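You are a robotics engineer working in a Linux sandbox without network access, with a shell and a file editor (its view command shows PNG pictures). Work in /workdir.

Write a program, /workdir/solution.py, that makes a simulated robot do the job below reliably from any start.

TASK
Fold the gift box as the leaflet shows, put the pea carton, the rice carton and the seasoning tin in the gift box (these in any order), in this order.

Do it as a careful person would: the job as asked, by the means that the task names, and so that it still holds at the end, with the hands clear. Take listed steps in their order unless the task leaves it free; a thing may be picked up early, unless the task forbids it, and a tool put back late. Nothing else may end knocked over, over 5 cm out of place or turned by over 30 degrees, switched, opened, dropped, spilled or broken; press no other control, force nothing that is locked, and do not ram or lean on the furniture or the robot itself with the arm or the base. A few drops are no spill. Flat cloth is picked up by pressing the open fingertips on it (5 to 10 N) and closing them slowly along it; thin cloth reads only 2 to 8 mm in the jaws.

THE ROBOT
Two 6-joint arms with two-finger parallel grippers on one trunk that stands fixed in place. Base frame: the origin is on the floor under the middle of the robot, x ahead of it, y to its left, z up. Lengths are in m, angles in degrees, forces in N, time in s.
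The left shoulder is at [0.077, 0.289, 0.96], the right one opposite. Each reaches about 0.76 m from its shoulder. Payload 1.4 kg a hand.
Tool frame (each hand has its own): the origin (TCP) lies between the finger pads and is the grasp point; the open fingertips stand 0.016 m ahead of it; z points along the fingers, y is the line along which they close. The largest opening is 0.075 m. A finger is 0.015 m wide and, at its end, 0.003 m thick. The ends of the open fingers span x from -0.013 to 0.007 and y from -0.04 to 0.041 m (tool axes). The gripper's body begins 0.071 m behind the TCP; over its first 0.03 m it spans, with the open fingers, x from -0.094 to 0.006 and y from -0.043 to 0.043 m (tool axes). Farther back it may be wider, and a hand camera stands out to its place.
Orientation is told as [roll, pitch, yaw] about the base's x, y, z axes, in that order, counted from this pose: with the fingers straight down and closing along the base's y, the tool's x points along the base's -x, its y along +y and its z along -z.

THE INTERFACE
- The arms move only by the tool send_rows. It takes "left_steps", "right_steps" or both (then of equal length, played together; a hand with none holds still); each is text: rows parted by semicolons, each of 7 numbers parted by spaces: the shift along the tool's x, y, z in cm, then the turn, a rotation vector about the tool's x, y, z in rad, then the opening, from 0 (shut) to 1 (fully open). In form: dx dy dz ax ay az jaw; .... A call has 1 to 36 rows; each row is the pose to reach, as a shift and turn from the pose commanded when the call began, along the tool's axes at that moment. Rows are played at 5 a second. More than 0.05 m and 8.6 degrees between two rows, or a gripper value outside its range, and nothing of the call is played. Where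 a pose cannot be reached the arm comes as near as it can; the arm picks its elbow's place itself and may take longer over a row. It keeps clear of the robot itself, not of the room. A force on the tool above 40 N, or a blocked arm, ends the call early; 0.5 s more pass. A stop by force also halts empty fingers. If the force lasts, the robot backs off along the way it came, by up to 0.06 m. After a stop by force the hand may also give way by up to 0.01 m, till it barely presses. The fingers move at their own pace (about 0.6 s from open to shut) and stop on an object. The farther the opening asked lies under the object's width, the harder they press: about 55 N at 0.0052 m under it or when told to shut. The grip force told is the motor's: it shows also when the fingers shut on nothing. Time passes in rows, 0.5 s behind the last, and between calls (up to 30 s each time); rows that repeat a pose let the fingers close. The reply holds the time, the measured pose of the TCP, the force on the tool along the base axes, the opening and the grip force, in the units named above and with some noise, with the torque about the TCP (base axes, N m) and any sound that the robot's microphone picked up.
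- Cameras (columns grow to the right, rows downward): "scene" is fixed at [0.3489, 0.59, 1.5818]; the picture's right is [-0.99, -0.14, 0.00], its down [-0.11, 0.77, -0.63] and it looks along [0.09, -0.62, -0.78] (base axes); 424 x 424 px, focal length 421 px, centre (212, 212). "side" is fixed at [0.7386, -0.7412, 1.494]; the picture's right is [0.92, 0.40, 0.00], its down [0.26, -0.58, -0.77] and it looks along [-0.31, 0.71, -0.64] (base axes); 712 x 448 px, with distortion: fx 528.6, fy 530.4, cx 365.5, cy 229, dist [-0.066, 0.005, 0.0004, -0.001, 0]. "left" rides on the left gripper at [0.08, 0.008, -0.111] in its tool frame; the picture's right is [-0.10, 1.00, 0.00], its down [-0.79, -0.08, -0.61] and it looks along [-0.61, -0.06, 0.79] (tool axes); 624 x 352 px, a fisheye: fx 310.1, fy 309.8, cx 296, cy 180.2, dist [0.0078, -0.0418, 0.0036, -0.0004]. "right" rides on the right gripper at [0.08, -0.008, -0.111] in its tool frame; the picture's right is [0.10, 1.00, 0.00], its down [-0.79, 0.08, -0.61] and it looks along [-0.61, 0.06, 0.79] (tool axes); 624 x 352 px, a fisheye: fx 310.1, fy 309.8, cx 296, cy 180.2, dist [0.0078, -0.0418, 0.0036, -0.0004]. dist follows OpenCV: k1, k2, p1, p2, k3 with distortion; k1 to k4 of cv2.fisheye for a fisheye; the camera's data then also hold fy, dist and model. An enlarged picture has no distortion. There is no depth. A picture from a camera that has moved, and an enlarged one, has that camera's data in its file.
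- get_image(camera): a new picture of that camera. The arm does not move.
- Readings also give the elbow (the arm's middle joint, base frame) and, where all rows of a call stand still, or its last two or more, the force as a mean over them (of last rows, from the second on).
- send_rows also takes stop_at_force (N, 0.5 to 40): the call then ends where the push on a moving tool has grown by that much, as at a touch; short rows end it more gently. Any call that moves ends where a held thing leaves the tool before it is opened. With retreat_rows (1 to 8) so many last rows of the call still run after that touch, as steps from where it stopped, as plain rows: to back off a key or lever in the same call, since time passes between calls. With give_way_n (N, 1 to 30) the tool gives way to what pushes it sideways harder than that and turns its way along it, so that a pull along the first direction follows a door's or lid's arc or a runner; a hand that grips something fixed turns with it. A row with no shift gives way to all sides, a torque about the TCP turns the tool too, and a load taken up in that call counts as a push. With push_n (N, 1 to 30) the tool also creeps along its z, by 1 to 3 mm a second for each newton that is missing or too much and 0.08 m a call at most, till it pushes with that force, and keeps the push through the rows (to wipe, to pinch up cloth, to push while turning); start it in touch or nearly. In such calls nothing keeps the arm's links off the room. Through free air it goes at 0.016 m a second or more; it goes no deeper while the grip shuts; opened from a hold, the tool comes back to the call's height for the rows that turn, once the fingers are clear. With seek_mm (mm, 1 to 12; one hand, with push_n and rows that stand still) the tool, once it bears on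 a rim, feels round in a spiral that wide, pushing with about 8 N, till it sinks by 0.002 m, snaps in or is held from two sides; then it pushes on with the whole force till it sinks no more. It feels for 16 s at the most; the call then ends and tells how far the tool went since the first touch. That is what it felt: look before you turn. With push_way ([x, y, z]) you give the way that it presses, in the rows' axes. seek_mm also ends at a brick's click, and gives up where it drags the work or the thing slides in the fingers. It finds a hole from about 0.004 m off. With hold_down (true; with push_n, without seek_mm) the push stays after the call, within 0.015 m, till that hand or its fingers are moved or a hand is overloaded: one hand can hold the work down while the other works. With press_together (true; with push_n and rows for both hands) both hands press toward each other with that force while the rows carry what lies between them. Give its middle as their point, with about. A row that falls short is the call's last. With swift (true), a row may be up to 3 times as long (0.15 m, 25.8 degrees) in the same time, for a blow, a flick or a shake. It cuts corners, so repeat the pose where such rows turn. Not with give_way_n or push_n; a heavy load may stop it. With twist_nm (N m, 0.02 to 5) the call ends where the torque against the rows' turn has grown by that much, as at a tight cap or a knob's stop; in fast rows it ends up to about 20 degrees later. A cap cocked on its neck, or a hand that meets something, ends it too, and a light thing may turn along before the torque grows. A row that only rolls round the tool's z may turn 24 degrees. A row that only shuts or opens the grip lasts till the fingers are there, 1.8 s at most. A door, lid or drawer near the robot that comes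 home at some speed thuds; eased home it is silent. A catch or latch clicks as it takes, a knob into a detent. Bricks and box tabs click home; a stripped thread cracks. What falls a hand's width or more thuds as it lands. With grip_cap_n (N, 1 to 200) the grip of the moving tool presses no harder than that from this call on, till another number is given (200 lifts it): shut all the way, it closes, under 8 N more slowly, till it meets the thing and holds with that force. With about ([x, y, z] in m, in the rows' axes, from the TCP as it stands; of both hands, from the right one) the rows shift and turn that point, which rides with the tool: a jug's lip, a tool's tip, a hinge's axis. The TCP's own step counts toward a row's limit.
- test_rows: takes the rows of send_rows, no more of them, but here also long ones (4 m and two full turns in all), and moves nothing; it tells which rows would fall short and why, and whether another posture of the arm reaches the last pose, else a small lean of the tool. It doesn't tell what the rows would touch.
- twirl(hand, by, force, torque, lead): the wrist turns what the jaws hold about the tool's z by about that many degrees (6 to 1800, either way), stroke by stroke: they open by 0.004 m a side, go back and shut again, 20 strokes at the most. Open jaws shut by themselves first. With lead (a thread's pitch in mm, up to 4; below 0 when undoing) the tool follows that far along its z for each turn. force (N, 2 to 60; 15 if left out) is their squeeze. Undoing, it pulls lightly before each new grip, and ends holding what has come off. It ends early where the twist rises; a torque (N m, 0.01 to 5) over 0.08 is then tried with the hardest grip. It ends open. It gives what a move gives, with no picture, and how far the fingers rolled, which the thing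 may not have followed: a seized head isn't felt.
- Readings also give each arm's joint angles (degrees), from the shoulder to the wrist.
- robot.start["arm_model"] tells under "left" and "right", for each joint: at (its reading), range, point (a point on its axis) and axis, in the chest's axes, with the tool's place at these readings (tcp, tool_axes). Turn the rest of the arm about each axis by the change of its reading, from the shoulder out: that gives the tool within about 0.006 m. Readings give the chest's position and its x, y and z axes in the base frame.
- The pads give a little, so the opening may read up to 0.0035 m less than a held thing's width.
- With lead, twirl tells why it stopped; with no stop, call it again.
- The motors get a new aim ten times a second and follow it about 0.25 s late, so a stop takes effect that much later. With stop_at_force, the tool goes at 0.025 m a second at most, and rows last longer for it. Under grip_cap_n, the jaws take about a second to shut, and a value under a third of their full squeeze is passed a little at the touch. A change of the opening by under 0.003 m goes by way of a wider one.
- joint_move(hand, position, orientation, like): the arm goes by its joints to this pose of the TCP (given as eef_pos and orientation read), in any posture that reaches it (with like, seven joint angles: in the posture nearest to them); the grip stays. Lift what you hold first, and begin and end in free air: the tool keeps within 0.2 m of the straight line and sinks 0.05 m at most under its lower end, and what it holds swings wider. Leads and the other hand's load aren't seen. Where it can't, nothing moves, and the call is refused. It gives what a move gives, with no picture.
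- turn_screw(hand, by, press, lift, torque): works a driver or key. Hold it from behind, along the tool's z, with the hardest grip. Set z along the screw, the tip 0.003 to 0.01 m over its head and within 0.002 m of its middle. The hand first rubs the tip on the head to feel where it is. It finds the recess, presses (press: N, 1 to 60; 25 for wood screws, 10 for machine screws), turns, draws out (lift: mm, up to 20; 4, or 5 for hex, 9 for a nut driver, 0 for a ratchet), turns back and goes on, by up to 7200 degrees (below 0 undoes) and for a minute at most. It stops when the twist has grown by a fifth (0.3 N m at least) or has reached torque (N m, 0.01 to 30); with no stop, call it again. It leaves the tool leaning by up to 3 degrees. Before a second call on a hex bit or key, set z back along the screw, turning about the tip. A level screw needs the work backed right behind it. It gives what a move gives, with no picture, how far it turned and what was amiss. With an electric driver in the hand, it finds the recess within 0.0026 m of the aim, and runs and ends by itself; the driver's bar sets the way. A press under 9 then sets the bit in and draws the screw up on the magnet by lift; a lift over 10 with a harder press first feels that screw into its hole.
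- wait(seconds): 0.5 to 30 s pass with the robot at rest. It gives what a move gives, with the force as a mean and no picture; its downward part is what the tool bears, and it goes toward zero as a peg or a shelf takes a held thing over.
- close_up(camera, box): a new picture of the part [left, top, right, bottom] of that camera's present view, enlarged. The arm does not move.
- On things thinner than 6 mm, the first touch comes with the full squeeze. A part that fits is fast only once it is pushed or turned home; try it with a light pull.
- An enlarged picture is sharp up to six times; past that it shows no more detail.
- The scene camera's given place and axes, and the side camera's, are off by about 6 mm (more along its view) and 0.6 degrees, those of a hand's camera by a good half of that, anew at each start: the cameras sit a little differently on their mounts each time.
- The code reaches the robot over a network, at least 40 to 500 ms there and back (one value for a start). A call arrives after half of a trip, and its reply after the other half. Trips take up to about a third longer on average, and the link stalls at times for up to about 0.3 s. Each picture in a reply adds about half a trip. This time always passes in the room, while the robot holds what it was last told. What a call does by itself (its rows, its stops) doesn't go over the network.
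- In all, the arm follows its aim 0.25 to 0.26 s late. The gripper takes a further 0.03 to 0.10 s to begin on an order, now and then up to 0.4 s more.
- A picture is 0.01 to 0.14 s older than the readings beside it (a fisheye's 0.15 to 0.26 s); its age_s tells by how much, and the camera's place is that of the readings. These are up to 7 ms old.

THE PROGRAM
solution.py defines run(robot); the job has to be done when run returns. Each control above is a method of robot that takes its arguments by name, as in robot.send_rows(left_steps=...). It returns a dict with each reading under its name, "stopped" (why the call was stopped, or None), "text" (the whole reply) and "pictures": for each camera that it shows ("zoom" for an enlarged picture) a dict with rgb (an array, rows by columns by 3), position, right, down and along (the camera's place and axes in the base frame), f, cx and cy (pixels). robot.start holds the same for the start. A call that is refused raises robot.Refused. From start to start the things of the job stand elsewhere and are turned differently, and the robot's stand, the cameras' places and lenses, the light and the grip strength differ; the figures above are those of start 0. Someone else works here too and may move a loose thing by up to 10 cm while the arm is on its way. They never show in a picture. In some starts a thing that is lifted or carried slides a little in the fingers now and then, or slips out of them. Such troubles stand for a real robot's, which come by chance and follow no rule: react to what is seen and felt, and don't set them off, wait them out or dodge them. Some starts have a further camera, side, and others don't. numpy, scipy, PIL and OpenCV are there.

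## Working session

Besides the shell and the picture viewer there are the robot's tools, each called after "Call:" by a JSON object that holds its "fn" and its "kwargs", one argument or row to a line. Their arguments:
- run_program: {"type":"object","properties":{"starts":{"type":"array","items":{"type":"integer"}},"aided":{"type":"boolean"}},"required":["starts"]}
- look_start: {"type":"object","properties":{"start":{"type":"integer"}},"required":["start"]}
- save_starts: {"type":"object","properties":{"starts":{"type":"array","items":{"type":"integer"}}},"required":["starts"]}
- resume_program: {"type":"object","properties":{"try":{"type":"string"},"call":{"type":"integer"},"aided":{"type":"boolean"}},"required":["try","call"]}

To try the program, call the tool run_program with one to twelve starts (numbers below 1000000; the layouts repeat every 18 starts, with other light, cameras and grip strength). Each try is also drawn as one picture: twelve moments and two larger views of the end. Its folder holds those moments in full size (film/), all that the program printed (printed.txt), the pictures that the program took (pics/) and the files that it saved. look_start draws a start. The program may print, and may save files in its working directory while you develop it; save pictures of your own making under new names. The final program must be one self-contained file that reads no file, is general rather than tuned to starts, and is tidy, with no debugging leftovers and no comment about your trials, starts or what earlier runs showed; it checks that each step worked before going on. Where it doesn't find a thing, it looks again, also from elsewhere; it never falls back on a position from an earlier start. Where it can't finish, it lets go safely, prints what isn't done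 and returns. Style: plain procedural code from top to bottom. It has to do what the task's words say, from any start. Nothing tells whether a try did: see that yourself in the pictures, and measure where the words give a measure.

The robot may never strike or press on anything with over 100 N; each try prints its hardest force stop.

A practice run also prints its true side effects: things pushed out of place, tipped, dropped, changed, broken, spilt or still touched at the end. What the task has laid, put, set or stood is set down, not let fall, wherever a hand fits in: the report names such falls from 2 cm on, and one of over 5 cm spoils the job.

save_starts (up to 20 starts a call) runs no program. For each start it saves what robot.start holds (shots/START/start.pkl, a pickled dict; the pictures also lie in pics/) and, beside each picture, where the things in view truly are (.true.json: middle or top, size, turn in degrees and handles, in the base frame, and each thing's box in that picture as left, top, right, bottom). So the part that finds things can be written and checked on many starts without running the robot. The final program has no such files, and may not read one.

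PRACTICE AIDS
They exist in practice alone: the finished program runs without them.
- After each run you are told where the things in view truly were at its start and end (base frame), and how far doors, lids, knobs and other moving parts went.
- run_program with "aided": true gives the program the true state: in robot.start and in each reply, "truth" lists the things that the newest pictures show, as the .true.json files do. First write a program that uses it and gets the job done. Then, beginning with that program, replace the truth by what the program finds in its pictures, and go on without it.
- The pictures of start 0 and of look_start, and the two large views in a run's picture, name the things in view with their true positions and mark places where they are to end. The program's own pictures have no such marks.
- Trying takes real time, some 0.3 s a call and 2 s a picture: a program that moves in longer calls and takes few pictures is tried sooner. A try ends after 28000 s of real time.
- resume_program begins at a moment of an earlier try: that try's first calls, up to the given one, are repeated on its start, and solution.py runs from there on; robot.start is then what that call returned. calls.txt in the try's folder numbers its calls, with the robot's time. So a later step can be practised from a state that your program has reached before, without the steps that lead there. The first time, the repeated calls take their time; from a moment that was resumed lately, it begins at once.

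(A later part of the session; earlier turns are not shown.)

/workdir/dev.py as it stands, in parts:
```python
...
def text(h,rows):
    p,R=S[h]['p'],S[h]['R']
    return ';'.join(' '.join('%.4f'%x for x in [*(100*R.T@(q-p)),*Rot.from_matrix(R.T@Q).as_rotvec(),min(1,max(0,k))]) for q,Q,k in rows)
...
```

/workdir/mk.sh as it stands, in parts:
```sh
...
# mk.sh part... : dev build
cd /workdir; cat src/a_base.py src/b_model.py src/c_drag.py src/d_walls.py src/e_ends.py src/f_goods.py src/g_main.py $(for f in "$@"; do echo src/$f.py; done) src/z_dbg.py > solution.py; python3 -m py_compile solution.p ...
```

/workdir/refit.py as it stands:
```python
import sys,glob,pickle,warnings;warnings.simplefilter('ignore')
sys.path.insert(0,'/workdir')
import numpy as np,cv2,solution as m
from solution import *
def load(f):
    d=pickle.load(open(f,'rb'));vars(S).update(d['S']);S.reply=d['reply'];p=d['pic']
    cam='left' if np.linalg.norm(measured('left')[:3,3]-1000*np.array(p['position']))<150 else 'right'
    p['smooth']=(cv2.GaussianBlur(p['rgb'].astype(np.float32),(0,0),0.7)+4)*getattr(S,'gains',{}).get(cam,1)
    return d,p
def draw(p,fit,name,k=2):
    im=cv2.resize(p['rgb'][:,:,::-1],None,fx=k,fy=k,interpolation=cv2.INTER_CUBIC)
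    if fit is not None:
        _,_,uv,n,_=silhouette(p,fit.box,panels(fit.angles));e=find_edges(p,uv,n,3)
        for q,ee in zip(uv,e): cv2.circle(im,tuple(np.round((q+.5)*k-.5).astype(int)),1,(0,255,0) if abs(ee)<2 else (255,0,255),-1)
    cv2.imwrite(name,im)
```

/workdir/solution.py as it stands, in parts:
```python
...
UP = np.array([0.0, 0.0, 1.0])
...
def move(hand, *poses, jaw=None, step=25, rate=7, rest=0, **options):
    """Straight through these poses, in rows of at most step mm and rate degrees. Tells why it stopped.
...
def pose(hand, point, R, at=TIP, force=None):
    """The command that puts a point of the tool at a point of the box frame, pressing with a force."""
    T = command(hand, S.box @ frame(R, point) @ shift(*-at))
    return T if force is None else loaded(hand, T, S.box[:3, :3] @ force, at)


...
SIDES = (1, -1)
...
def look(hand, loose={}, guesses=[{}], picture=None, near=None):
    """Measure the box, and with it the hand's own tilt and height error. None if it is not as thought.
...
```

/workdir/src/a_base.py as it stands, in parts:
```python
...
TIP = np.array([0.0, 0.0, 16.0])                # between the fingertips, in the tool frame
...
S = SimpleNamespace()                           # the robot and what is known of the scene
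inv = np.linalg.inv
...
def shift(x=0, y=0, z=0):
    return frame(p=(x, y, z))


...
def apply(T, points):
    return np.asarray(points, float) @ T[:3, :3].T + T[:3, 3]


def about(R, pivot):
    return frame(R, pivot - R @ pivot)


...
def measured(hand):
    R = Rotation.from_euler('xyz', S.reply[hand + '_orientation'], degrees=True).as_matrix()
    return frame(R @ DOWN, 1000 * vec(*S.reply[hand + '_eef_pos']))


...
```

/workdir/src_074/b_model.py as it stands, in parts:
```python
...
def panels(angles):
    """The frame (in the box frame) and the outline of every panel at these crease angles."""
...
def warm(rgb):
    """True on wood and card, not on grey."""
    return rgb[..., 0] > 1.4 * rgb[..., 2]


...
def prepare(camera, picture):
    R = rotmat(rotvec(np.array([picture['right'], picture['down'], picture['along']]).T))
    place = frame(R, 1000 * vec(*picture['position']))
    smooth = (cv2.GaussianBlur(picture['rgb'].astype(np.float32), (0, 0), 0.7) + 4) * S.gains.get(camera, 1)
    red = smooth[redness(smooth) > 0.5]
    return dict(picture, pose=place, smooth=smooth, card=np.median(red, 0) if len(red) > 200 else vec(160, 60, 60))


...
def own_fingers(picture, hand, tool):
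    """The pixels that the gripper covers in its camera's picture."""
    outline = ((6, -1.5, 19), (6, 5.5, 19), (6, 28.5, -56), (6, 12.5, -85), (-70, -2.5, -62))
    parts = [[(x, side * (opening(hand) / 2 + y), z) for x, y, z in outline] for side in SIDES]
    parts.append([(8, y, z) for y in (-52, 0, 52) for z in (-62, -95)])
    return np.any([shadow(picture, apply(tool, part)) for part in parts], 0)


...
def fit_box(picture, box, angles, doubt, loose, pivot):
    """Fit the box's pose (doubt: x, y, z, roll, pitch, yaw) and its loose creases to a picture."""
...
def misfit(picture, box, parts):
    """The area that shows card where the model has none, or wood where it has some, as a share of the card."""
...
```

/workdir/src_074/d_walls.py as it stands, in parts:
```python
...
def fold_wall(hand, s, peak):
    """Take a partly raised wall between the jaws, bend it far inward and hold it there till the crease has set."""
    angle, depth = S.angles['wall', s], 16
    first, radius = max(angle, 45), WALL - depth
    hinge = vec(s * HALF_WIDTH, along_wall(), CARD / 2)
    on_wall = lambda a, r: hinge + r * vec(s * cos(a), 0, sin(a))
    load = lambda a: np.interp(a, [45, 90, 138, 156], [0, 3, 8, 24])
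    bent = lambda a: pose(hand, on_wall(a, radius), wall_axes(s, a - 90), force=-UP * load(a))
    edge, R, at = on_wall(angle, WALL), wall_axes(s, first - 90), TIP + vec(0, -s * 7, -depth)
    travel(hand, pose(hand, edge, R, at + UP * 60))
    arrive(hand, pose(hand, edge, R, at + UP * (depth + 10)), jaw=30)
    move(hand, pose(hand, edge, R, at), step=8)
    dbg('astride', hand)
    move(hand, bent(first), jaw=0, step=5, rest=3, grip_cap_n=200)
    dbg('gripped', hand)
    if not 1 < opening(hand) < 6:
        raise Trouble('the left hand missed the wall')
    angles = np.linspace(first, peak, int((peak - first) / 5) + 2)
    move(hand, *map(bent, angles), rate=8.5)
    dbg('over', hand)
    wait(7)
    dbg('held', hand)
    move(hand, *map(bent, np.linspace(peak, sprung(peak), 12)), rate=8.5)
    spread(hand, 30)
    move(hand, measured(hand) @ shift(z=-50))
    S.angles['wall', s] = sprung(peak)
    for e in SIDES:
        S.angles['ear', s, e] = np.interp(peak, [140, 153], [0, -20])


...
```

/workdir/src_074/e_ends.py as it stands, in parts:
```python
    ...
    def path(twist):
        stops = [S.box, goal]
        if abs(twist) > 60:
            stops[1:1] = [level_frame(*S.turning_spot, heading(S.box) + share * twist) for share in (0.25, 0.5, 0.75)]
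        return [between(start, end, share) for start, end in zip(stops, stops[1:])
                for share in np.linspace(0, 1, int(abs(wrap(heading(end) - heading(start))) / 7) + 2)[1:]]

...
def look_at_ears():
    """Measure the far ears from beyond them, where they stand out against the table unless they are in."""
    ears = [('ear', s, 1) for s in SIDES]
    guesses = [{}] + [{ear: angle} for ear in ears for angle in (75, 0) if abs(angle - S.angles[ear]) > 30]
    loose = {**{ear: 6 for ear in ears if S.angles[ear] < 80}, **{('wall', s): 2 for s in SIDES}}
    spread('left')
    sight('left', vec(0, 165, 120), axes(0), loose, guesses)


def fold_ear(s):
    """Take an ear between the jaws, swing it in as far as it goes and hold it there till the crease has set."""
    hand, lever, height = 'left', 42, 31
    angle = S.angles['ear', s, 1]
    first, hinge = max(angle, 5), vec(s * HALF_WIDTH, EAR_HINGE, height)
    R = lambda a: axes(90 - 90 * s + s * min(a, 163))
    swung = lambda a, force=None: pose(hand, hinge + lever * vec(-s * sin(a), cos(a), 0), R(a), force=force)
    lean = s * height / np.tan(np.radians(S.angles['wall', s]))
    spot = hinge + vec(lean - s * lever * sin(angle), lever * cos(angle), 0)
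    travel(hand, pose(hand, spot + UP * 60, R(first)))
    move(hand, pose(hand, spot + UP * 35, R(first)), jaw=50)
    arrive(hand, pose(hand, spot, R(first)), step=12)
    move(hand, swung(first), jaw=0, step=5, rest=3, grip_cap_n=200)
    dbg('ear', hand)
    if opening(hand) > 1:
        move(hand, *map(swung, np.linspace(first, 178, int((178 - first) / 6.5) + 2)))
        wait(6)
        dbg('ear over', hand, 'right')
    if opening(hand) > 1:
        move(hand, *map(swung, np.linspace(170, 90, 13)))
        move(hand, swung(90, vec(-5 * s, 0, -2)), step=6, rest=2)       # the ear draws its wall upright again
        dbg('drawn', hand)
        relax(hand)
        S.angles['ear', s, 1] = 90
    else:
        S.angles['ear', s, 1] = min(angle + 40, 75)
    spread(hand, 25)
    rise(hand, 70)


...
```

```bash
cd /workdir && cat > t21.py <<'EOF'
import sys,json; sys.path.insert(0,'/workdir')
from refit import *
from PIL import Image
d,p=load('runs/078_start120/fit029.pkl')
raw=prepare('left',{k:p[k] for k in ('rgb','position','right','down','along','f','fy','cx','cy','dist','model')})
cam=inv(measured('left'))@raw['pose']; off=inv(raw['pose'])@p['pose']
S0=pickle.dumps(d['S'])
for n in ['178','196','208','220','232','302','414']:
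    j=json.load(open('runs/077_start120/pics/%s_left.json'%n)); j['rgb']=np.array(Image.open('runs/077_start120/pics/%s_left.png'%n).convert('RGB'))
    vars(S).update(pickle.loads(S0))
    q=prepare('left',j); tool=q['pose']@inv(cam); q['pose']=q['pose']@off
    q['smooth'][own_fingers(q,'left',tool)&~warm(q['smooth'])]=np.nan
    tip=apply(tool,TIP); start=about(S.tilt['left'].T,tip)@shift(z=S.height_error['left'])@S.box
    out=[]
    for g in (-40,-28,-20,0,20,60,75):
        ang={**S.angles,('ear',-1,1):g}
        if n=='178': ang['ear',1,1]=0
        f=fit_box(q,start,ang,[15,15,5,2,2,5],{('ear',-1,1):6,('wall',1):2,('wall',-1):2},tip)
        out.append('%d>%.0f(%d/%.3f)'%(g,f.angles['ear',-1,1],f.traced,f.misfit))
    print(n,*out)
print('right-hand views')
for k in (21,22,23,24,25):
    d,p=load('runs/078_start120/fit%03d.pkl'%k); f=d['fit']
    p['smooth'][own_fingers(p,'right',measured('right'))&~warm(p['smooth'])]=np.nan
    print(k,[('%.3f'%misfit(p,f.box,panels({**f.angles,('ear',-1,1):a,('ear',-1,-1):a}))) for a in (-11,-20,-28,-34,-40)])
EOF
python3 t21.py
```

```text
178 -40>-40(101/0.000) -28>-39(101/0.000) -20>-20(85/0.009) 0>6(79/0.022) 20>18(83/0.025) 60>60(83/0.027) 75>75(83/0.027)
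196 -40>-39(77/0.000) -28>-38(76/0.000) -20>-20(55/0.008) 0>6(48/0.030) 20>19(56/0.028) 60>60(56/0.032) 75>75(56/0.032)
208 -40>-36(97/0.000) -28>-35(100/0.000) -20>-34(96/0.000) 0>4(72/0.021) 20>20(78/0.025) 60>60(80/0.028) 75>75(80/0.028)
220 -40>-36(74/0.000) -28>-35(78/0.000) -20>-34(79/0.000) 0>5(52/0.023) 20>20(54/0.026) 60>60(54/0.027) 75>75(54/0.027)
232 -40>-36(78/0.000) -28>-35(77/0.000) -20>-34(77/0.000) 0>5(55/0.025) 20>20(60/0.028) 60>60(59/0.029) 75>75(59/0.029)
302 -40>-36(83/0.000) -28>-35(82/0.000) -20>-35(82/0.000) 0>7(61/0.023) 20>18(60/0.024) 60>60(62/0.026) 75>75(62/0.026)
414 -40>-36(87/0.000) -28>-35(83/0.000) -20>-35(84/0.000) 0>7(66/0.023) 20>20(68/0.026) 60>60(68/0.027) 75>75(68/0.027)
right-hand views
21 ['0.068', '0.046', '0.015', '0.000', '0.000']
22 ['0.069', '0.045', '0.016', '0.000', '0.000']
23 ['0.066', '0.045', '0.014', '0.000', '0.000']
24 ['0.068', '0.044', '0.015', '0.000', '0.000']
25 ['0.040', '0.027', '0.013', '0.000', '0.000']
```

```bash
cd /workdir && for r in runs/06[089]_start* runs/07[238]_start*; do grep -m1 " held | r" $r/log.txt | grep -o "e--[=?]-[0-9]*" | tr -d 'e=?' | sed 's/^--//' ; done 2>/dev/null | sort -n | tr '\n' ' '; echo; grep -n "ear" src/c_drag.py src/f_goods.py | grep -v -E "near|clear|appear|search|linear" | head; cat fin.py
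```

```text
-40 -39 -36 -35 -35 -34 -34 -34 -34 -33 -33 -33 -32 -32 -32 -31 -30 -30 -30 -29 -28 -28 -28 -28 -26 -26 -26 -25 -25 -25 -25 -24 -24 -24 -24 -24 -24 -11 
import re, ast, sys
src = ''.join(open('/workdir/src/%s.py' % n).read() for n in 'a_base b_model c_drag d_walls e_ends f_goods g_main'.split())
out = [l for l in src.split('\n') if not (re.match(r'\s*dbg\w*\(', l) or l.rstrip().endswith('# dbg'))]
s = '\n'.join(out)
def swap(a, b):
    global s
    assert s.count(a) == 1, a
    s = s.replace(a, b)
swap("    fit = SimpleNamespace(box=T", "    return SimpleNamespace(box=T")
swap("misfit=misfit(picture, T, panels(now)))\n    return fit\n", "misfit=misfit(picture, T, panels(now)))\n")
swap("        except (Trouble, S.robot.Refused) as trouble:\n            back_off()", "        except (Trouble, S.robot.Refused):\n            back_off()")
assert 'dbg' not in s and 'truth' not in s
ast.parse(s)
open(sys.argv[1] if len(sys.argv) > 1 else '/workdir/solution.py', 'w').write(s)
print(len(s.split('\n')), 'lines; longest', max(map(len, s.split('\n'))))
```

```bash
cd /workdir && cp -r src src_077 && python3 - <<'EOF'
def swap(f,a,b):
    s=open(f).read(); assert s.count(a)==1,a; open(f,'w').write(s.replace(a,b))
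swap('src/d_walls.py',"""    for e in SIDES:
        S.angles['ear', s, e] = np.interp(peak, [140, 153], [0, -20])""","""    for e in SIDES:     # the ears of a wall bent far over meet the end flaps and give way outward
        S.angles['ear', s, e] = np.interp(peak, [140, 153], [0, -28])""")
swap('src/e_ends.py',"""    guesses = [{}] + [{ear: angle} for ear in ears for angle in (75, 0) if abs(angle - S.angles[ear]) > 30]
    loose = {**{ear: 6 for ear in ears if S.angles[ear] < 80}, **{('wall', s): 2 for s in SIDES}}
""","""    out = [ear for ear in ears if S.angles[ear] < 80]
    guesses = [{}] + [{ear: angle} for ear in ears for angle in ((75, 0, -20, -42) if ear in out else (0,))
                      if abs(angle - S.angles[ear]) > 10]
    loose = {**dict.fromkeys(out, 6), **{('wall', s): 2 for s in SIDES}}
""")
swap('src/e_ends.py',"move(hand, pose(hand, spot + UP * 35, R(first)), jaw=50)","move(hand, pose(hand, spot + UP * 35, R(first)), jaw=65)")
EOF
./mk.sh; cat > t22.py <<'EOF'
# ear estimates with the new guess list: on the failed try's pictures and on all saved ear views
import sys,json,glob,time; sys.path.insert(0,'/workdir')
from refit import *
from PIL import Image
from multiprocessing import Pool
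m.dbg_fit=lambda *a:None
def ears(p):
    res=[]
    m.spread=lambda *a:None
    m.sight=lambda hand,spot,R,loose,guesses:res.append(look(hand,loose,guesses,p))
    look_at_ears(); return res[0]
def one(f):
    d=pickle.load(open(f,'rb'))
    if not any(k[0]=='ear' for k in d['loose']) and not (set(d['loose'])=={('wall',1),('wall',-1)} and d['loose']['wall',1]==2): return None
    d,p=load(f); p['smooth'][own_fingers(p,'left',measured('left'))&~warm(p['smooth'])]=np.nan
    for k in S.angles:
        if k[0]=='ear' and S.angles[k]==-20: S.angles[k]=-28
    t=time.process_time(); fit=ears(p); t=time.process_time()-t
    if fit is None: return f,None
    return f,[(fit.angles['ear',s,1],d['fit'].angles['ear',s,1],d['truth'].get(('ear',s,1),(np.nan,))[0]) for s in (1,-1)],t
if __name__=='__main__':
    d,p=load('runs/078_start120/fit029.pkl')
    raw=prepare('left',{k:p[k] for k in ('rgb','position','right','down','along','f','fy','cx','cy','dist','model')})
    cam=inv(measured('left'))@raw['pose']; off=inv(raw['pose'])@p['pose']; S0=pickle.dumps(d['S']); real=m.measured
    for n in ['178','196','208','220','302']:
        j=json.load(open('runs/077_start120/pics/%s_left.json'%n)); j['rgb']=np.array(Image.open('runs/077_start120/pics/%s_left.png'%n).convert('RGB'))
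        out=[]
        for g in (-28,-10,12,52,75):
            vars(S).update(pickle.loads(S0))
            q=prepare('left',j); tool=q['pose']@inv(cam); q['pose']=q['pose']@off; m.measured=lambda h:tool
            q['smooth'][own_fingers(q,'left',tool)&~warm(q['smooth'])]=np.nan
            S.angles['ear',-1,1]=g
            if n=='178': S.angles['ear',1,1]=0
            f=ears(q); out.append('%d>%.0f,%.0f'%(g,f.angles['ear',-1,1],f.angles['ear',1,1]))
        print(n,*out)
    m.measured=real
    fs=sorted(glob.glob('runs/06[089]_start*/fit*.pkl')+glob.glob('runs/07[238]_start*/fit*.pkl'))
    R=[r for r in Pool(2).map(one,fs,8) if r]
    print(len(R),'views; none:',[r[0] for r in R if r[1] is None]); R=[r for r in R if r[1]]
    A=np.array([r[1] for r in R]); print('new err mean %.1f max %.1f; old mean %.1f max %.1f; time max %.1f'%(np.nanmean(abs(A[...,0]-A[...,2])),np.nanmax(abs(A[...,0]-A[...,2])),np.nanmean(abs(A[...,1]-A[...,2])),np.nanmax(abs(A[...,1]-A[...,2])),max(r[2] for r in R)))
    for r in R:
        if any(abs(a-c)>9 for a,b,c in r[1]): print(r[0],np.round(r[1]).tolist())
EOF
time python3 t22.py; cp final_077.py solution.py
```

```text
178 -28>-39,-1 -10>-41,-1 12>-41,-1 52>-41,-1 75>-41,-1
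196 -28>-38,90 -10>-39,90 12>-39,90 52>-39,90 75>-39,90
208 -28>-35,90 -10>-37,90 12>-34,90 52>-34,90 75>-34,90
220 -28>-35,90 -10>-36,90 12>-34,90 52>-34,90 75>-34,90
302 -28>-35,90 -10>-36,90 12>-36,90 52>-36,90 75>-36,90
369 views; none: []
new err mean 2.1 max 16.9; old mean 3.1 max 20.0; time max 2.1
runs/060_start53/fit030.pkl [[90.0, 90.0, 79.0], [-1.0, -1.0, -1.0]]
runs/060_start53/fit031.pkl [[90.0, 90.0, 79.0], [90.0, 90.0, 86.0]]
runs/068_start48/fit019.pkl [[-28.0, -20.0, -39.0], [-1.0, 0.0, 0.0]]
runs/068_start48/fit020.pkl [[-28.0, -20.0, -39.0], [5.0, 0.0, 0.0]]
runs/069_start66/fit033.pkl [[-28.0, -20.0, -11.0], [-0.0, 0.0, 1.0]]
runs/069_start66/fit034.pkl [[-28.0, -20.0, -11.0], [5.0, 0.0, 1.0]]
runs/069_start71/fit030.pkl [[90.0, 90.0, 80.0], [-0.0, -0.0, -1.0]]
runs/069_start71/fit031.pkl [[90.0, 90.0, 80.0], [90.0, 90.0, 85.0]]
runs/073_start71/fit028.pkl [[90.0, 90.0, 80.0], [-1.0, -1.0, -1.0]]
runs/073_start71/fit029.pkl [[90.0, 90.0, 80.0], [90.0, 90.0, 85.0]]
runs/078_start120/fit016.pkl [[-28.0, -20.0, -40.0], [-1.0, 0.0, 0.0]]
runs/078_start120/fit017.pkl [[-28.0, -20.0, -40.0], [5.0, 0.0, 0.0]]
real	5m17.062s
user	9m29.402s
sys	0m1.044s
```

```bash
cd /workdir
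cat > endpics.py <<'EOF'
import sys,glob
from PIL import Image, ImageDraw
rs=sorted(sum([glob.glob('runs/%s_start*'%a) for a in sys.argv[1:]],[]),key=lambda r:int(r.split('start')[1]))
n=4; M=Image.new('RGB',(340*n,220*((len(rs)+n-1)//n)))
for i,r in enumerate(rs):
    f=sorted(glob.glob(r+'/pics/*_right.png'),key=lambda f:int(f.split('/')[-1].split('_')[0]))[-1]
    im=Image.open(f).convert('RGB').crop((140,0,480,220)); ImageDraw.Draw(im).text((4,4),r[5:],fill=(255,255,0)); M.paste(im,(340*(i%n),220*(i//n)))
M.save('/tmp/ends.png')
EOF
python3 endpics.py 077
python3 - <<'EOF'
import glob
from PIL import Image, ImageDraw
for r in sorted(glob.glob('/workdir/runs/077_start*')):
    fs=sorted(glob.glob(r+'/pics/*.png'),key=lambda f:int(f.split('/')[-1].split('_')[0]))
    last=max(i for i,f in enumerate(fs) if f.endswith('left.png'))
    print(r[-8:], len(open(r+'/calls.txt').readlines()), 'calls;', sum(f.endswith('right.png') for f in fs[last:]), 'right pictures while packing')
fs=sorted(glob.glob('/workdir/runs/077_start124/pics/*.png'),key=lambda f:int(f.split('/')[-1].split('_')[0]))
last=max(i for i,f in enumerate(fs) if f.endswith('left.png')); fs=[f for f in fs[last:] if f.endswith('right.png')]
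M=Image.new('RGB',(312*4,176*((len(fs)+3)//4)))
for i,f in enumerate(fs):
    im=Image.open(f).convert('RGB').resize((312,176)); ImageDraw.Draw(im).text((4,4),f.split('/')[-1],fill=(255,255,0)); M.paste(im,(312*(i%4),176*(i//4)))
M.save('/tmp/p124.png')
EOF
```

```text
start117 462 calls; 12 right pictures while packing
start118 444 calls; 12 right pictures while packing
start119 492 calls; 12 right pictures while packing
start120 560 calls; 0 right pictures while packing
start121 473 calls; 12 right pictures while packing
start122 425 calls; 12 right pictures while packing
start123 451 calls; 12 right pictures while packing
start124 599 calls; 12 right pictures while packing
start125 467 calls; 15 right pictures while packing
start126 476 calls; 12 right pictures while packing
```

View /tmp/ends.png

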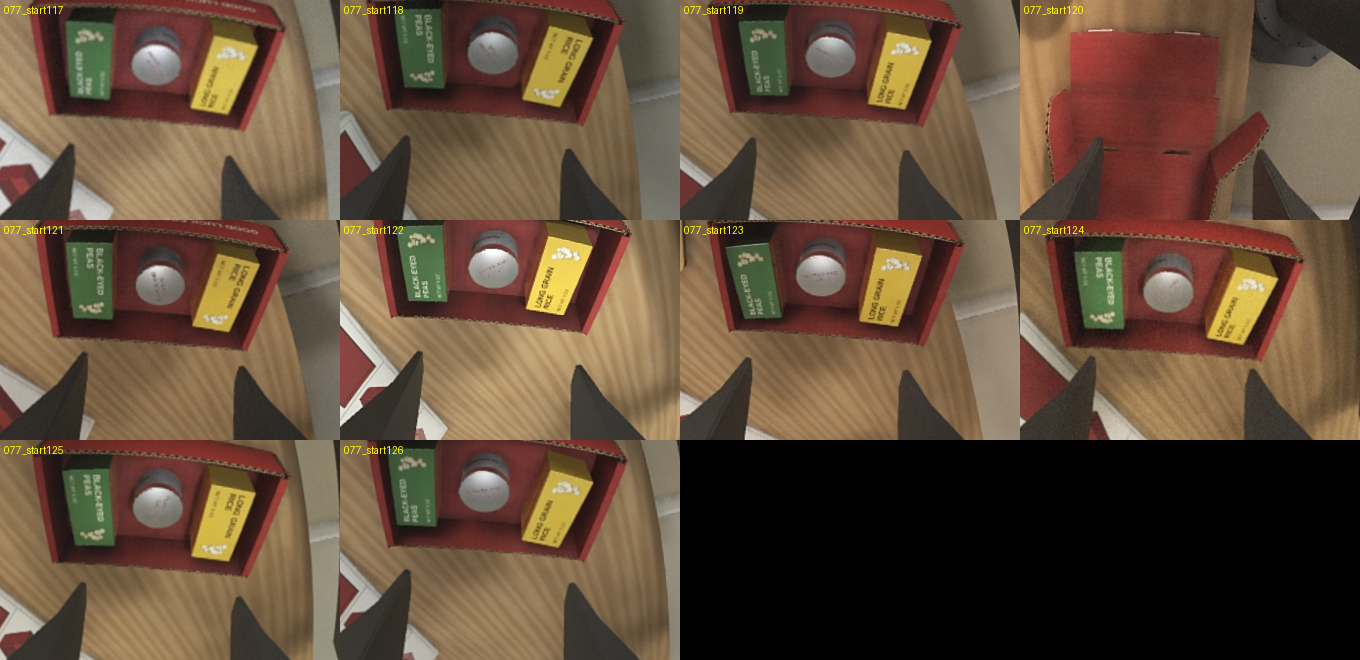

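View /tmp/p124.png

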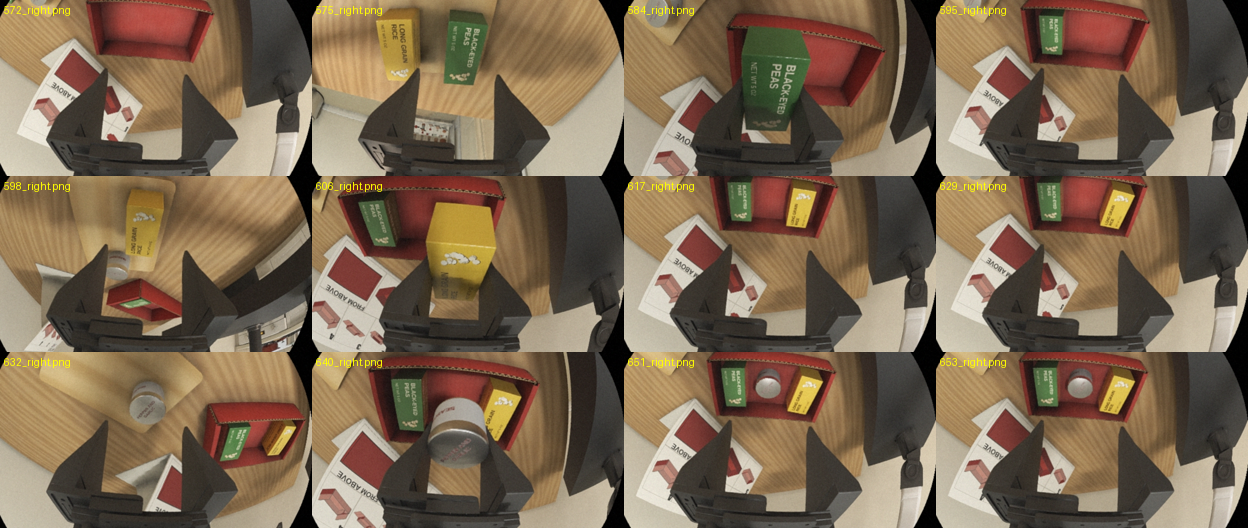

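```bash
cd /workdir && python3 - <<'EOF'
import glob
from PIL import Image, ImageDraw
key=lambda f:int(f.split('/')[-1].split('_')[0])
def sheet(fs,name,n=6,w=234,h=132):
    M=Image.new('RGB',(w*n,h*((len(fs)+n-1)//n)))
    for i,f in enumerate(fs):
        im=Image.open(f).convert('RGB').resize((w,h)); ImageDraw.Draw(im).text((4,4),f.split('/')[-1],fill=(255,255,0)); M.paste(im,(w*(i%n),h*(i//n)))
    M.save(name)
a=sorted(glob.glob('runs/077_start124/pics/*_left.png'),key=key)
fs=sorted(glob.glob('runs/077_start125/pics/*.png'),key=key); last=max(i for i,f in enumerate(fs) if f.endswith('left.png')); b=[f for f in fs[last:] if f.endswith('right.png')]
print(len(a),len(b)); sheet(a+b,'/tmp/p124.png')
EOF
```

```text
57 15
```

View /tmp/p124.png

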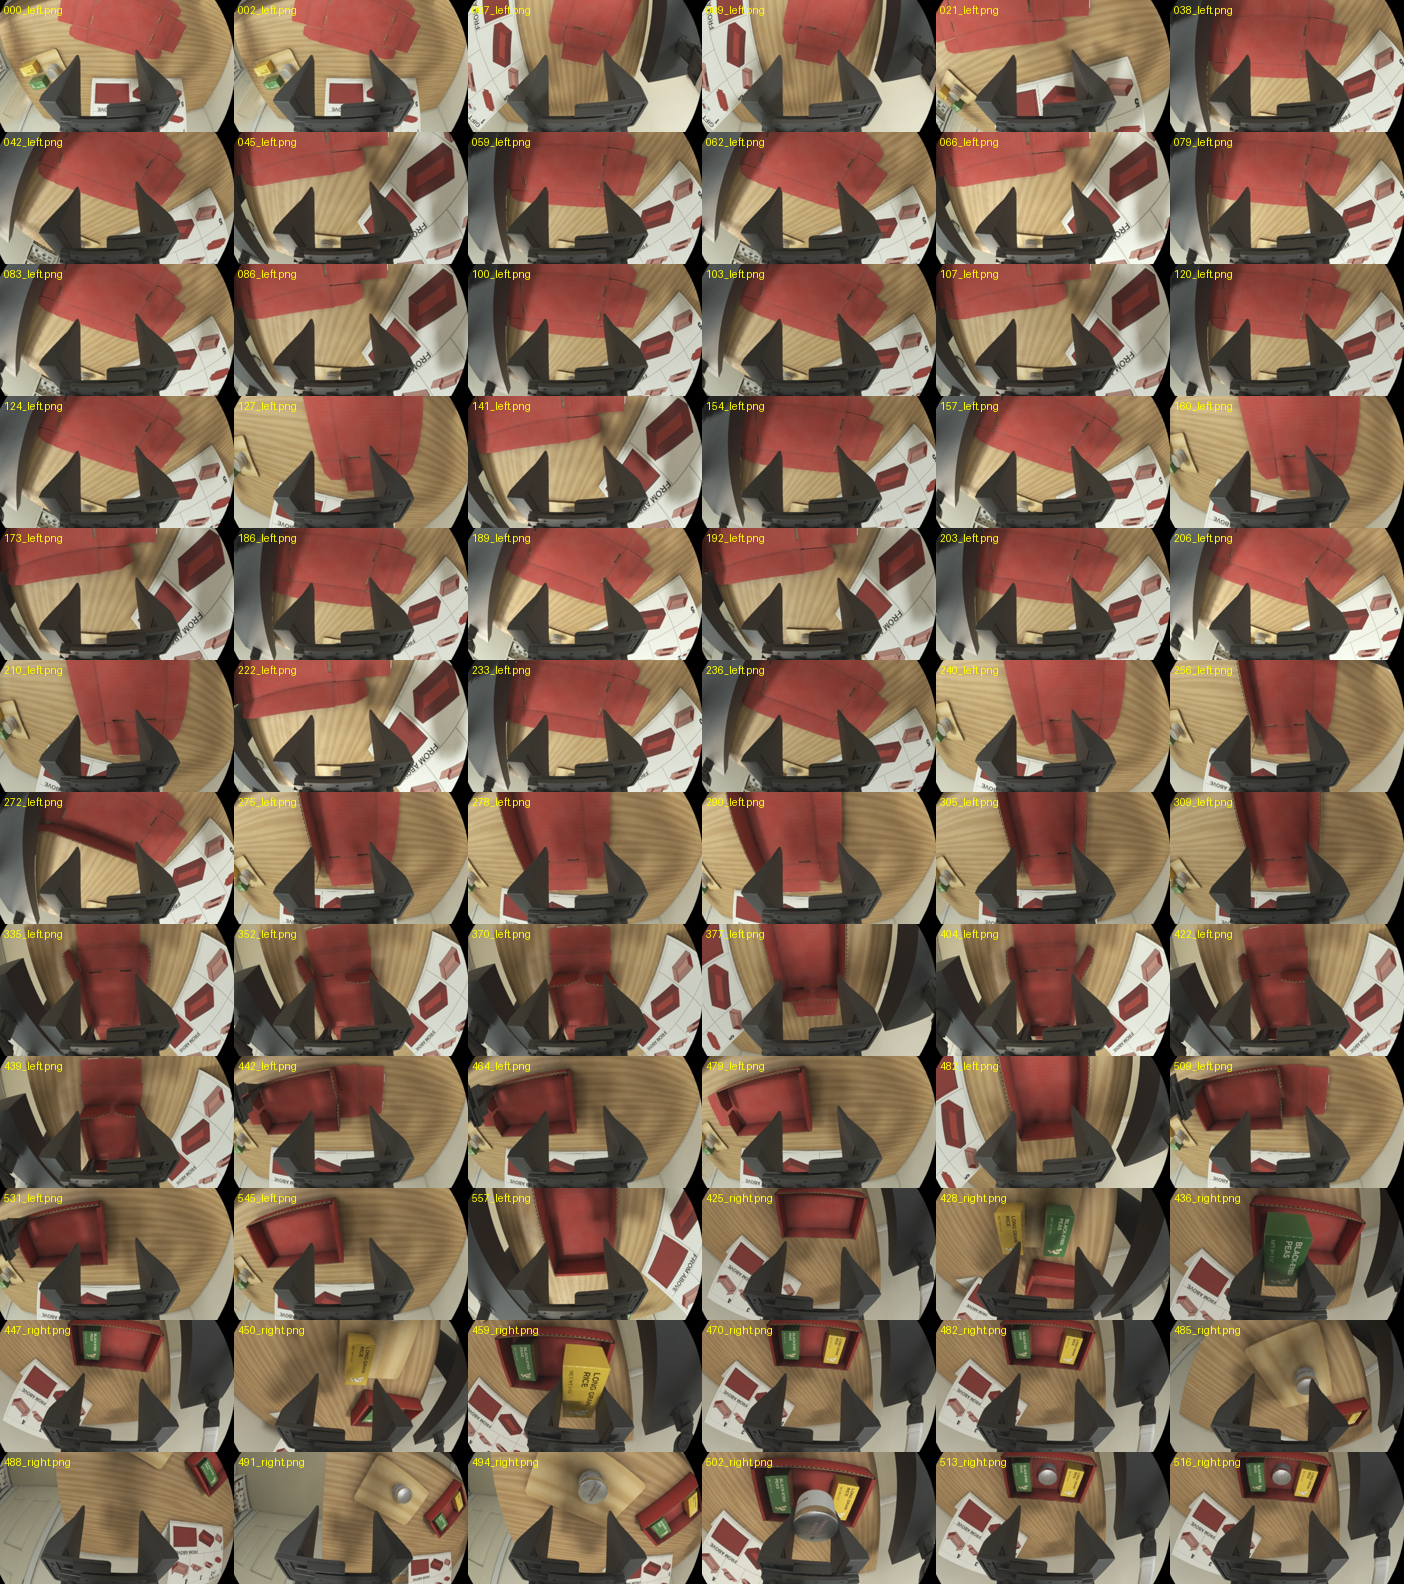

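```bash
cd /workdir && cat src/c_drag.py; for r in runs/07[0-7]_start*; do n=$(python3 - <<EOF
import re
L=open('$r/calls.txt').read().split('\n')
t=[(float(l.split()[1]),l.split()[3]) for l in L if re.match(r'\d+ ',l)]
print(next((int(a[0]) for a,b in zip(t[1:],t) if a[1]=='wait' and a[0]-b[0]>6.5),None))
EOF
); echo -n "${r##*start}:$n "; done; echo
```

```text
# ---------------------------------------------------------------- sliding the flat blank

def between(start, goal, share):
    return level_frame(*(start[:2, 3] + share * (goal[:2, 3] - start[:2, 3])),
                       heading(start) + share * wrap(heading(goal) - heading(start)))


def drag(hand, goal, load=16):
    """Press both fingertips on the flat card, each on a panel of its own, and slide the box to a pose."""
    start = S.box
    grasps = [(vec(95 * s, 128 * e, CARD), axes(closing)) for s in SIDES for e in SIDES for closing in (90, -90)
              if apply(goal, (95 * s, 128 * e, 0))[0] > S.table_edge + 45]
    spot, R = max(grasps, key=lambda grasp: room(hand, *[between(start, goal, share) @ frame(grasp[1], grasp[0] + TIP)
                                                        for share in (0, 0.5, 1)]))
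    spread(hand)
    sight(hand, spot + UP * 100, R)
    T = land(hand, spot, R, load)
    spot, R = apply(T, TIP), T[:3, :3]
    start, friction = S.box, 0.3
    count = int(max(np.linalg.norm(goal - start) / 12, abs(wrap(heading(goal) - heading(start))) / 4)) + 1
    for first in range(0, count, 4):
        path = []
        for k in range(first + 1, min(first + 4, count) + 1):
            before = apply(S.box, spot)
            S.box = between(start, goal, k / count)
            ahead = spot - apply(inv(S.box), before)
            path.append(pose(hand, spot, R, TIP, load * (friction * ahead / np.linalg.norm(ahead) - UP)))
        stopped = move(hand, *path)
        dbg('drag', hand)
        lag = apply(in_box(hand), TIP) - spot
        if stopped or np.linalg.norm(lag) > 35:
            break
        S.height_error[hand] += lag[2]
        force = S.reply[hand + '_contact_force']
        friction = np.clip(np.hypot(*force[:2]) / max(force[2], 1), 0.2, 0.5)
    S.box = S.box @ shift(*lag[:2])
    relax(hand)
    rise(hand, 90)


def survey_table():
    """Find the blank, and how much free table there is between its front edge and the leaflet."""
    hand = 'left'
    for x, y, yaw in ((None,) * 3, (330, 200, 0), (380, 330, -60), (380, 100, 0)):
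        if x:
            travel(hand, frame(spin('z', yaw) @ DOWN, (x, y, S.table + 220)))
        if find_box(hand):
            break
    else:
        raise Trouble('the box is not to be seen')
    extent = np.vstack([apply(S.box @ T, np.c_[outline, 0 * outline[:, 0]]) for T, outline in panels(S.angles)])[:, 0]
    travel(hand, frame(spin('z', 90) @ DOWN, (380, 270, S.table + 220)))
    look(hand)
    picture = sort_pixels(hand)
    x, y = np.meshgrid(np.arange(100, 720, 5), np.arange(180, 480, 10), indexing='ij')
    uv = pixels(picture, apply(inv(picture['pose']), np.dstack([x, y, 0 * x + S.table]))).astype(np.float32)
    free, grey = (cv2.remap(mask.astype(np.uint8), uv[..., 0], uv[..., 1], cv2.INTER_NEAREST).sum(1)
                  for mask in (picture['wood'] | picture['card'], picture[TIN]))
    blocked = x[grey > 2 + 0.2 * free, 0]
    S.table_edge = blocked[blocked < extent.min() + 20].max(initial=100)
    S.leaflet = blocked[blocked > extent.max() - 20].min(initial=720)
    S.turning_spot = (max(min(S.leaflet - 245, 330), S.table_edge + 60, 275), 305)
    dbg('edge %.0f leaflet %.0f blank %.0f %.0f' % (S.table_edge, S.leaflet, extent.min(), extent.max())); dbg_good(picture, TIN, None, 0)
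73:143 74:123 75:102 76:132 77:148 78:108 79:87 80:97 81:116 82:128 83:165 84:172 85:166 86:101 87:186 88:241 89:94 90:182 50:100 57:104 58:103 63:130 72:151 83:121 51:113 57:104 63:133 64:110 71:96 83:130 100:109 101:136 102:135 103:175 104:104 105:142 106:200 107:134 108:146 99:144 91:147 92:105 93:153 94:96 95:134 96:104 97:105 98:130 107:134 117:79 118:112 119:97 120:111 121:185 122:94 123:125 124:277 125:123 126:119 
```

```bash
cd /workdir && ls runs/077_start124/film; ls runs/077_start124/pics | grep -E "scene.png|side.png" | tr '\n' ' '; grep -h -E "drag|bench|survey|edge" runs/069_start70/log.txt runs/060_start52/log.txt | cut -c1-200 | head -30
```

```text
00_0s.png
01_31s.png
02_64s.png
03_97s.png
04_137s.png
05_192s.png
06_270s.png
07_377s.png
08_527s.png
09_619s.png
10_726s.png
11_841s.png
000_scene.png 000_side.png 003_scene.png 004_side.png    6 edge 145 leaflet 560 blank 142 472
  14 bench [345. 235.]
  24 drag | l tip [ 79.5 123.7   3.4] lean -0.9 F [-6.  0. 13.] o75.0 g0 | box [296, 217, 742] h62 t0 
  26 drag | l tip [ 93.8 120.7   3.7] lean -1.3 F [-5.  1. 14.] o75.0 g0 | box [304, 220, 742] h49 t0 
  27 drag | l tip [ 86.6 122.2   3. ] lean -0.9 F [-6.  3. 16.] o75.0 g0 | box [300, 222, 742] h43 t0 
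  29 drag | l tip [ 85.5 118.4   3.7] lean -1.8 F [-5.  6. 17.] o75.0 g0 | box [284, 223, 742] h35 t0 
  30 drag | l tip [ 86.8 115.2   2.3] lean -2.0 F [-4.  4. 15.] o75.0 g1 | box [278, 225, 742] h33 t0 
  52 drag | l tip [ 89.5 127.5   4.2] lean -0.2 F [-1. -4. 16.] o74.6 g0 | box [286, 248, 741] h26 t0 
  54 drag | l tip [ 82.1 122.7   1.8] lean -1.1 F [ 1.  4. 16.] o75.0 g0 | box [286, 254, 742] h24 t0 
  76 drag | l tip [ 92.2 120.9   1.9] lean -1.7 F [ 0.  4. 17.] o75.0 g0 | box [290, 264, 742] h20 t0 
  77 drag | l tip [ 90.7 123.    3.6] lean -0.9 F [-0.  3. 15.] o75.0 g0 | box [291, 271, 742] h18 t0 
  96 drag | l tip [ 86.  123.4   2.8] lean -1.6 F [-3.  5. 16.] o75.0 g0 | box [291, 271, 741] h18 t0 
 137 drag | l tip [ 87.1 122.    1.6] lean -1.3 F [-2.  6. 16.] o75.0 g0 | box [292, 271, 748] h17 t6 w+=6
 177 drag | l tip [ 90.5 122.5   3.1] lean -1.1 F [-4.  4. 15.] o75.0 g0 | box [293, 288, 761] h11 t16 w+=16
  11 edge 140 leaflet 555 blank 140 470
  23 bench [345. 235.]
  36 drag | l tip [ 81.3 124.6   3.1] lean -0.9 F [-4.  2. 14.] o75.0 g0 | box [294, 219, 742] h61 t0 
  38 drag | l tip [ 83.  120.5   2.9] lean -1.1 F [-9. -0. 17.] o75.0 g0 | box [297, 222, 742] h52 t0 
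  39 drag | l tip [ 88.5 116.6   3.7] lean -1.8 F [-5.  4. 17.] o75.0 g1 | box [293, 221, 742] h43 t0 
  41 drag | l tip [ 79.5 119.4   3.3] lean -1.3 F [-5.  5. 16.] o75.0 g0 | box [285, 221, 742] h39 t0 
  42 drag | l tip [ 80.4 116.3   2.8] lean -2.1 F [-5.  5. 16.] o75.0 g0 | box [275, 221, 742] h36 t0 
  70 drag | l tip [ 90.1 123.9   4.2] lean -1.5 F [-7. -4. 14.] o74.7 g0 | box [278, 235, 742] h31 t0 
  73 drag | l tip [ 85.8 113.8   1.5] lean -3.4 F [ 1.  6. 16.] o75.0 g0 | box [276, 242, 742] h27 t0 
  74 drag | l tip [ 84.8 116.2   2.9] lean -2.6 F [ 0.  4. 17.] o75.0 g0 | box [276, 242, 742] h27 t0 
 102 drag | l tip [ 87.8 127.8   4.1] lean -0.3 F [ 2. -2. 18.] o74.7 g0 | box [286, 268, 742] h19 t0 
 104 drag | l tip [ 86.1 125.1   2.6] lean -1.0 F [ 1.  3. 15.] o75.0 g0 | box [286, 268, 742] h19 t0 
 128 drag | l tip [ 90.8 121.4   2.9] lean -1.2 F [-3.  5. 15.] o75.0 g0 | box [288, 275, 741] h16 t0 
 129 drag | l tip [ 89.  118.9   1.9] lean -1.6 F [-2.  5. 14.] o75.0 g0 | box [288, 278, 742] h14 t0 
 177 drag | l tip [ 93.8 127.4   1.2] lean 0.2 F [ 1.  5. 14.] o75.0 g0 | box [288, 277, 761] h14 t16 w+=16
```

```bash
cd /workdir && python3 -c "
from PIL import Image
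fs=['runs/077_start124/film/02_64s.png','runs/077_start124/film/03_97s.png','runs/077_start124/pics/004_side.png','runs/077_start124/pics/100_left.png','runs/077_start124/pics/003_scene.png']
ims=[Image.open(f).convert('RGB') for f in fs]; print([i.size for i in ims])
M=Image.new('RGB',(1400,900)); M.paste(ims[0],(0,0)); M.paste(ims[1],(450,0)); M.paste(ims[4],(900,0)); M.paste(ims[2],(0,450)); M.paste(ims[3],(730,450)); M.save('/tmp/d124.png')
"; awk '$1>=85 && $1<=99' runs/069_start70/moves.txt | cut -c1-230; awk '$1>=78 && $1<=145' runs/069_start70/log.txt | cut -c1-170
```

```text
[(640, 400), (640, 400), (712, 448), (624, 352), (424, 424)]
 87.1 l at [446.1 216.3 858.8] rpy [  2.5  -1.7 -75.7] aim-at [-1.3  0.1 -0.2] rot [ 0.4  0.6 -0.4] F [-3.  1.  0.] M [-0.02, -0.03, 0.03] o75.0 g0 q [ 18.  33.  89.  55.  90. -58.]
 87.1 r at [ 320.2 -300.2  959.5] rpy [-0.3  0.1 -0.3] aim-at [-0.2  0.2  0.5] rot [ 0.3 -0.1  0.3] F [ 0.9 -0.6  0.6] M [-0.02, -0.02, -0.01] o75.0 g0 q [  0.   7. 102.  71.  90.   0.]
 88.3 l at [445.5 216.5 859. ] rpy [  2.4  -1.7 -75.7] aim-at [-0.7 -0.1 -0.4] rot [ 0.4  0.5 -0.4] F [-1.7  0.3  0.2] M [-0.03, -0.03, 0.01] o75.0 g0 q [ 18.  33.  89.  55.  90. -58.]
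 90.2 l at [446.2 214.6 772. ] rpy [  2.8  -1.6 -75.6] aim-at [-1.4  1.2 -4.2] rot [0.2 0.2 0.2] F [0.2 0.4 1.5] M [-0.01, 0.04, -0.05] o75.0 g0 q [ 18.  42.  97.  38.  90. -58.]
 91.0 l at [445.3 216.7 768.3] rpy [  2.7  -1.5 -75.4] aim-at [-1.7  0.  -3.8] rot [0.4 0.2 0.1] F [0.4 0.  0.3] M [0.01, 0.04, -0.02] o75.0 g0 q [ 18.  42.  97.  38.  90. -58.]
 93.7 l at [442.7 216.2 756.9] rpy [  2.1  -1.4 -75.3] aim-at [-27.7  -1.6 -34.6] rot [-1.4  5.8  0.1] F [-1.8 -0.5 14.2] M [0.17, -0.44, 0.01] o74.8 g0 q [ 18.  44.  97.  36.  90. -58.]
 94.7 l at [442.6 215.5 756.7] rpy [  2.1  -1.4 -75.3] aim-at [-28.6  -0.5 -34.9] rot [-1.6  6.1  0.2] F [-0.9 -0.5 14.8] M [0.2, -0.42, 0.0] o74.8 g0 q [ 18.  44.  97.  36.  90. -57.]
 96.3 l at [438.  218.8 756.5] rpy [  1.3   0.6 -87.6] aim-at [-64.7 -13.7 -37.7] rot [-4.2 13.1 -1.3] F [ 5.   3.1 15.7] M [0.09, -0.53, 0.17] o75.0 g0 q [ 19.  43. 100.  36.  91. -69.]
 98.7 l at [441.1 220.2 760.7] rpy [  2.4   0.9 -87.5] aim-at [-3.1 -1.4 -4.2] rot [-0.3  1.1 -0.1] F [0.5 0.9 0.4] M [0.02, -0.02, 0.05] o75.0 g0 q [ 19.  42. 100.  36.  92. -69.]
  83 fit17 112/0.000 d[-12.4 -29.    1.4  -2.2   0.6  13.8] sd[3.  4.3 1.1] 
  85 fit18 121/0.000 d[-1.3 -5.2  1.5  0.4 -0.   0.2] sd[3.  4.5 0.7] 
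  88 fit19 96/0.000 d[-0.5 -2.4 -0.8  0.1 -0.7  0.7] sd[1.5 2.8 1.6] 
  95 land2 | l tip [ 94.7 125.7   1.9] lean -0.6 F [ 0. -1. 15.] o74.8 g0 | box [291, 271, 741] h18 t0 
  96 drag | l tip [ 86.  123.4   2.8] lean -1.6 F [-3.  5. 16.] o75.0 g0 | box [291, 271, 741] h18 t0 
 103 fit20 112/0.000 d[-10.6 -27.3  -0.5  -1.3   0.9  13.2] sd[3.3 4.5 1.1] 
 105 fit21 120/0.000 d[-2.2 -5.9  2.2  0.6 -0.1  0.4] sd[3.1 4.8 0.8] 
 108 fit22 117/0.000 d[-4.9 -8.   1.1  1.3 -0.3  1.1] sd[2.4 1.4 1.6] w+ -1~2(-0) w- 0~2(0)
 115 land2 | l tip [89.3 28.  -3.4] lean 2.1 F [-1.  0. 25.] o74.8 g0 | box [291, 271, 741] h17 t0 
 121 pinch | l tip [88.7 28.2  1.7] lean 2.1 F [ 2. -0. 25.] o72.4 g14 | box [291, 271, 741] h17 t0 
 123    tilt | l tip [63.8 27.7 15.2] lean -34.9 F [-4.  0. 24.] o48.4 g0 | box [291, 271, 741] h17 t0 w+=6
 129 fit23 95/0.000 d[ 2.2  0.7  7.  -1.1 -0.9  0.4] sd[1.6 2.9 1.6] 
 135 land2 | l tip [ 95.6 125.9  -1.3] lean -0.4 F [-0. -1. 15.] o74.8 g0 | box [292, 270, 748] h17 t6 w+=6
 137 drag | l tip [ 87.1 122.    1.6] lean -1.3 F [-2.  6. 16.] o75.0 g0 | box [292, 271, 748] h17 t6 w+=6
 143 fit24 115/0.000 d[-10.4 -23.4   2.5  -2.5   1.   12.7] sd[2.5 3.9 1.1] 
```

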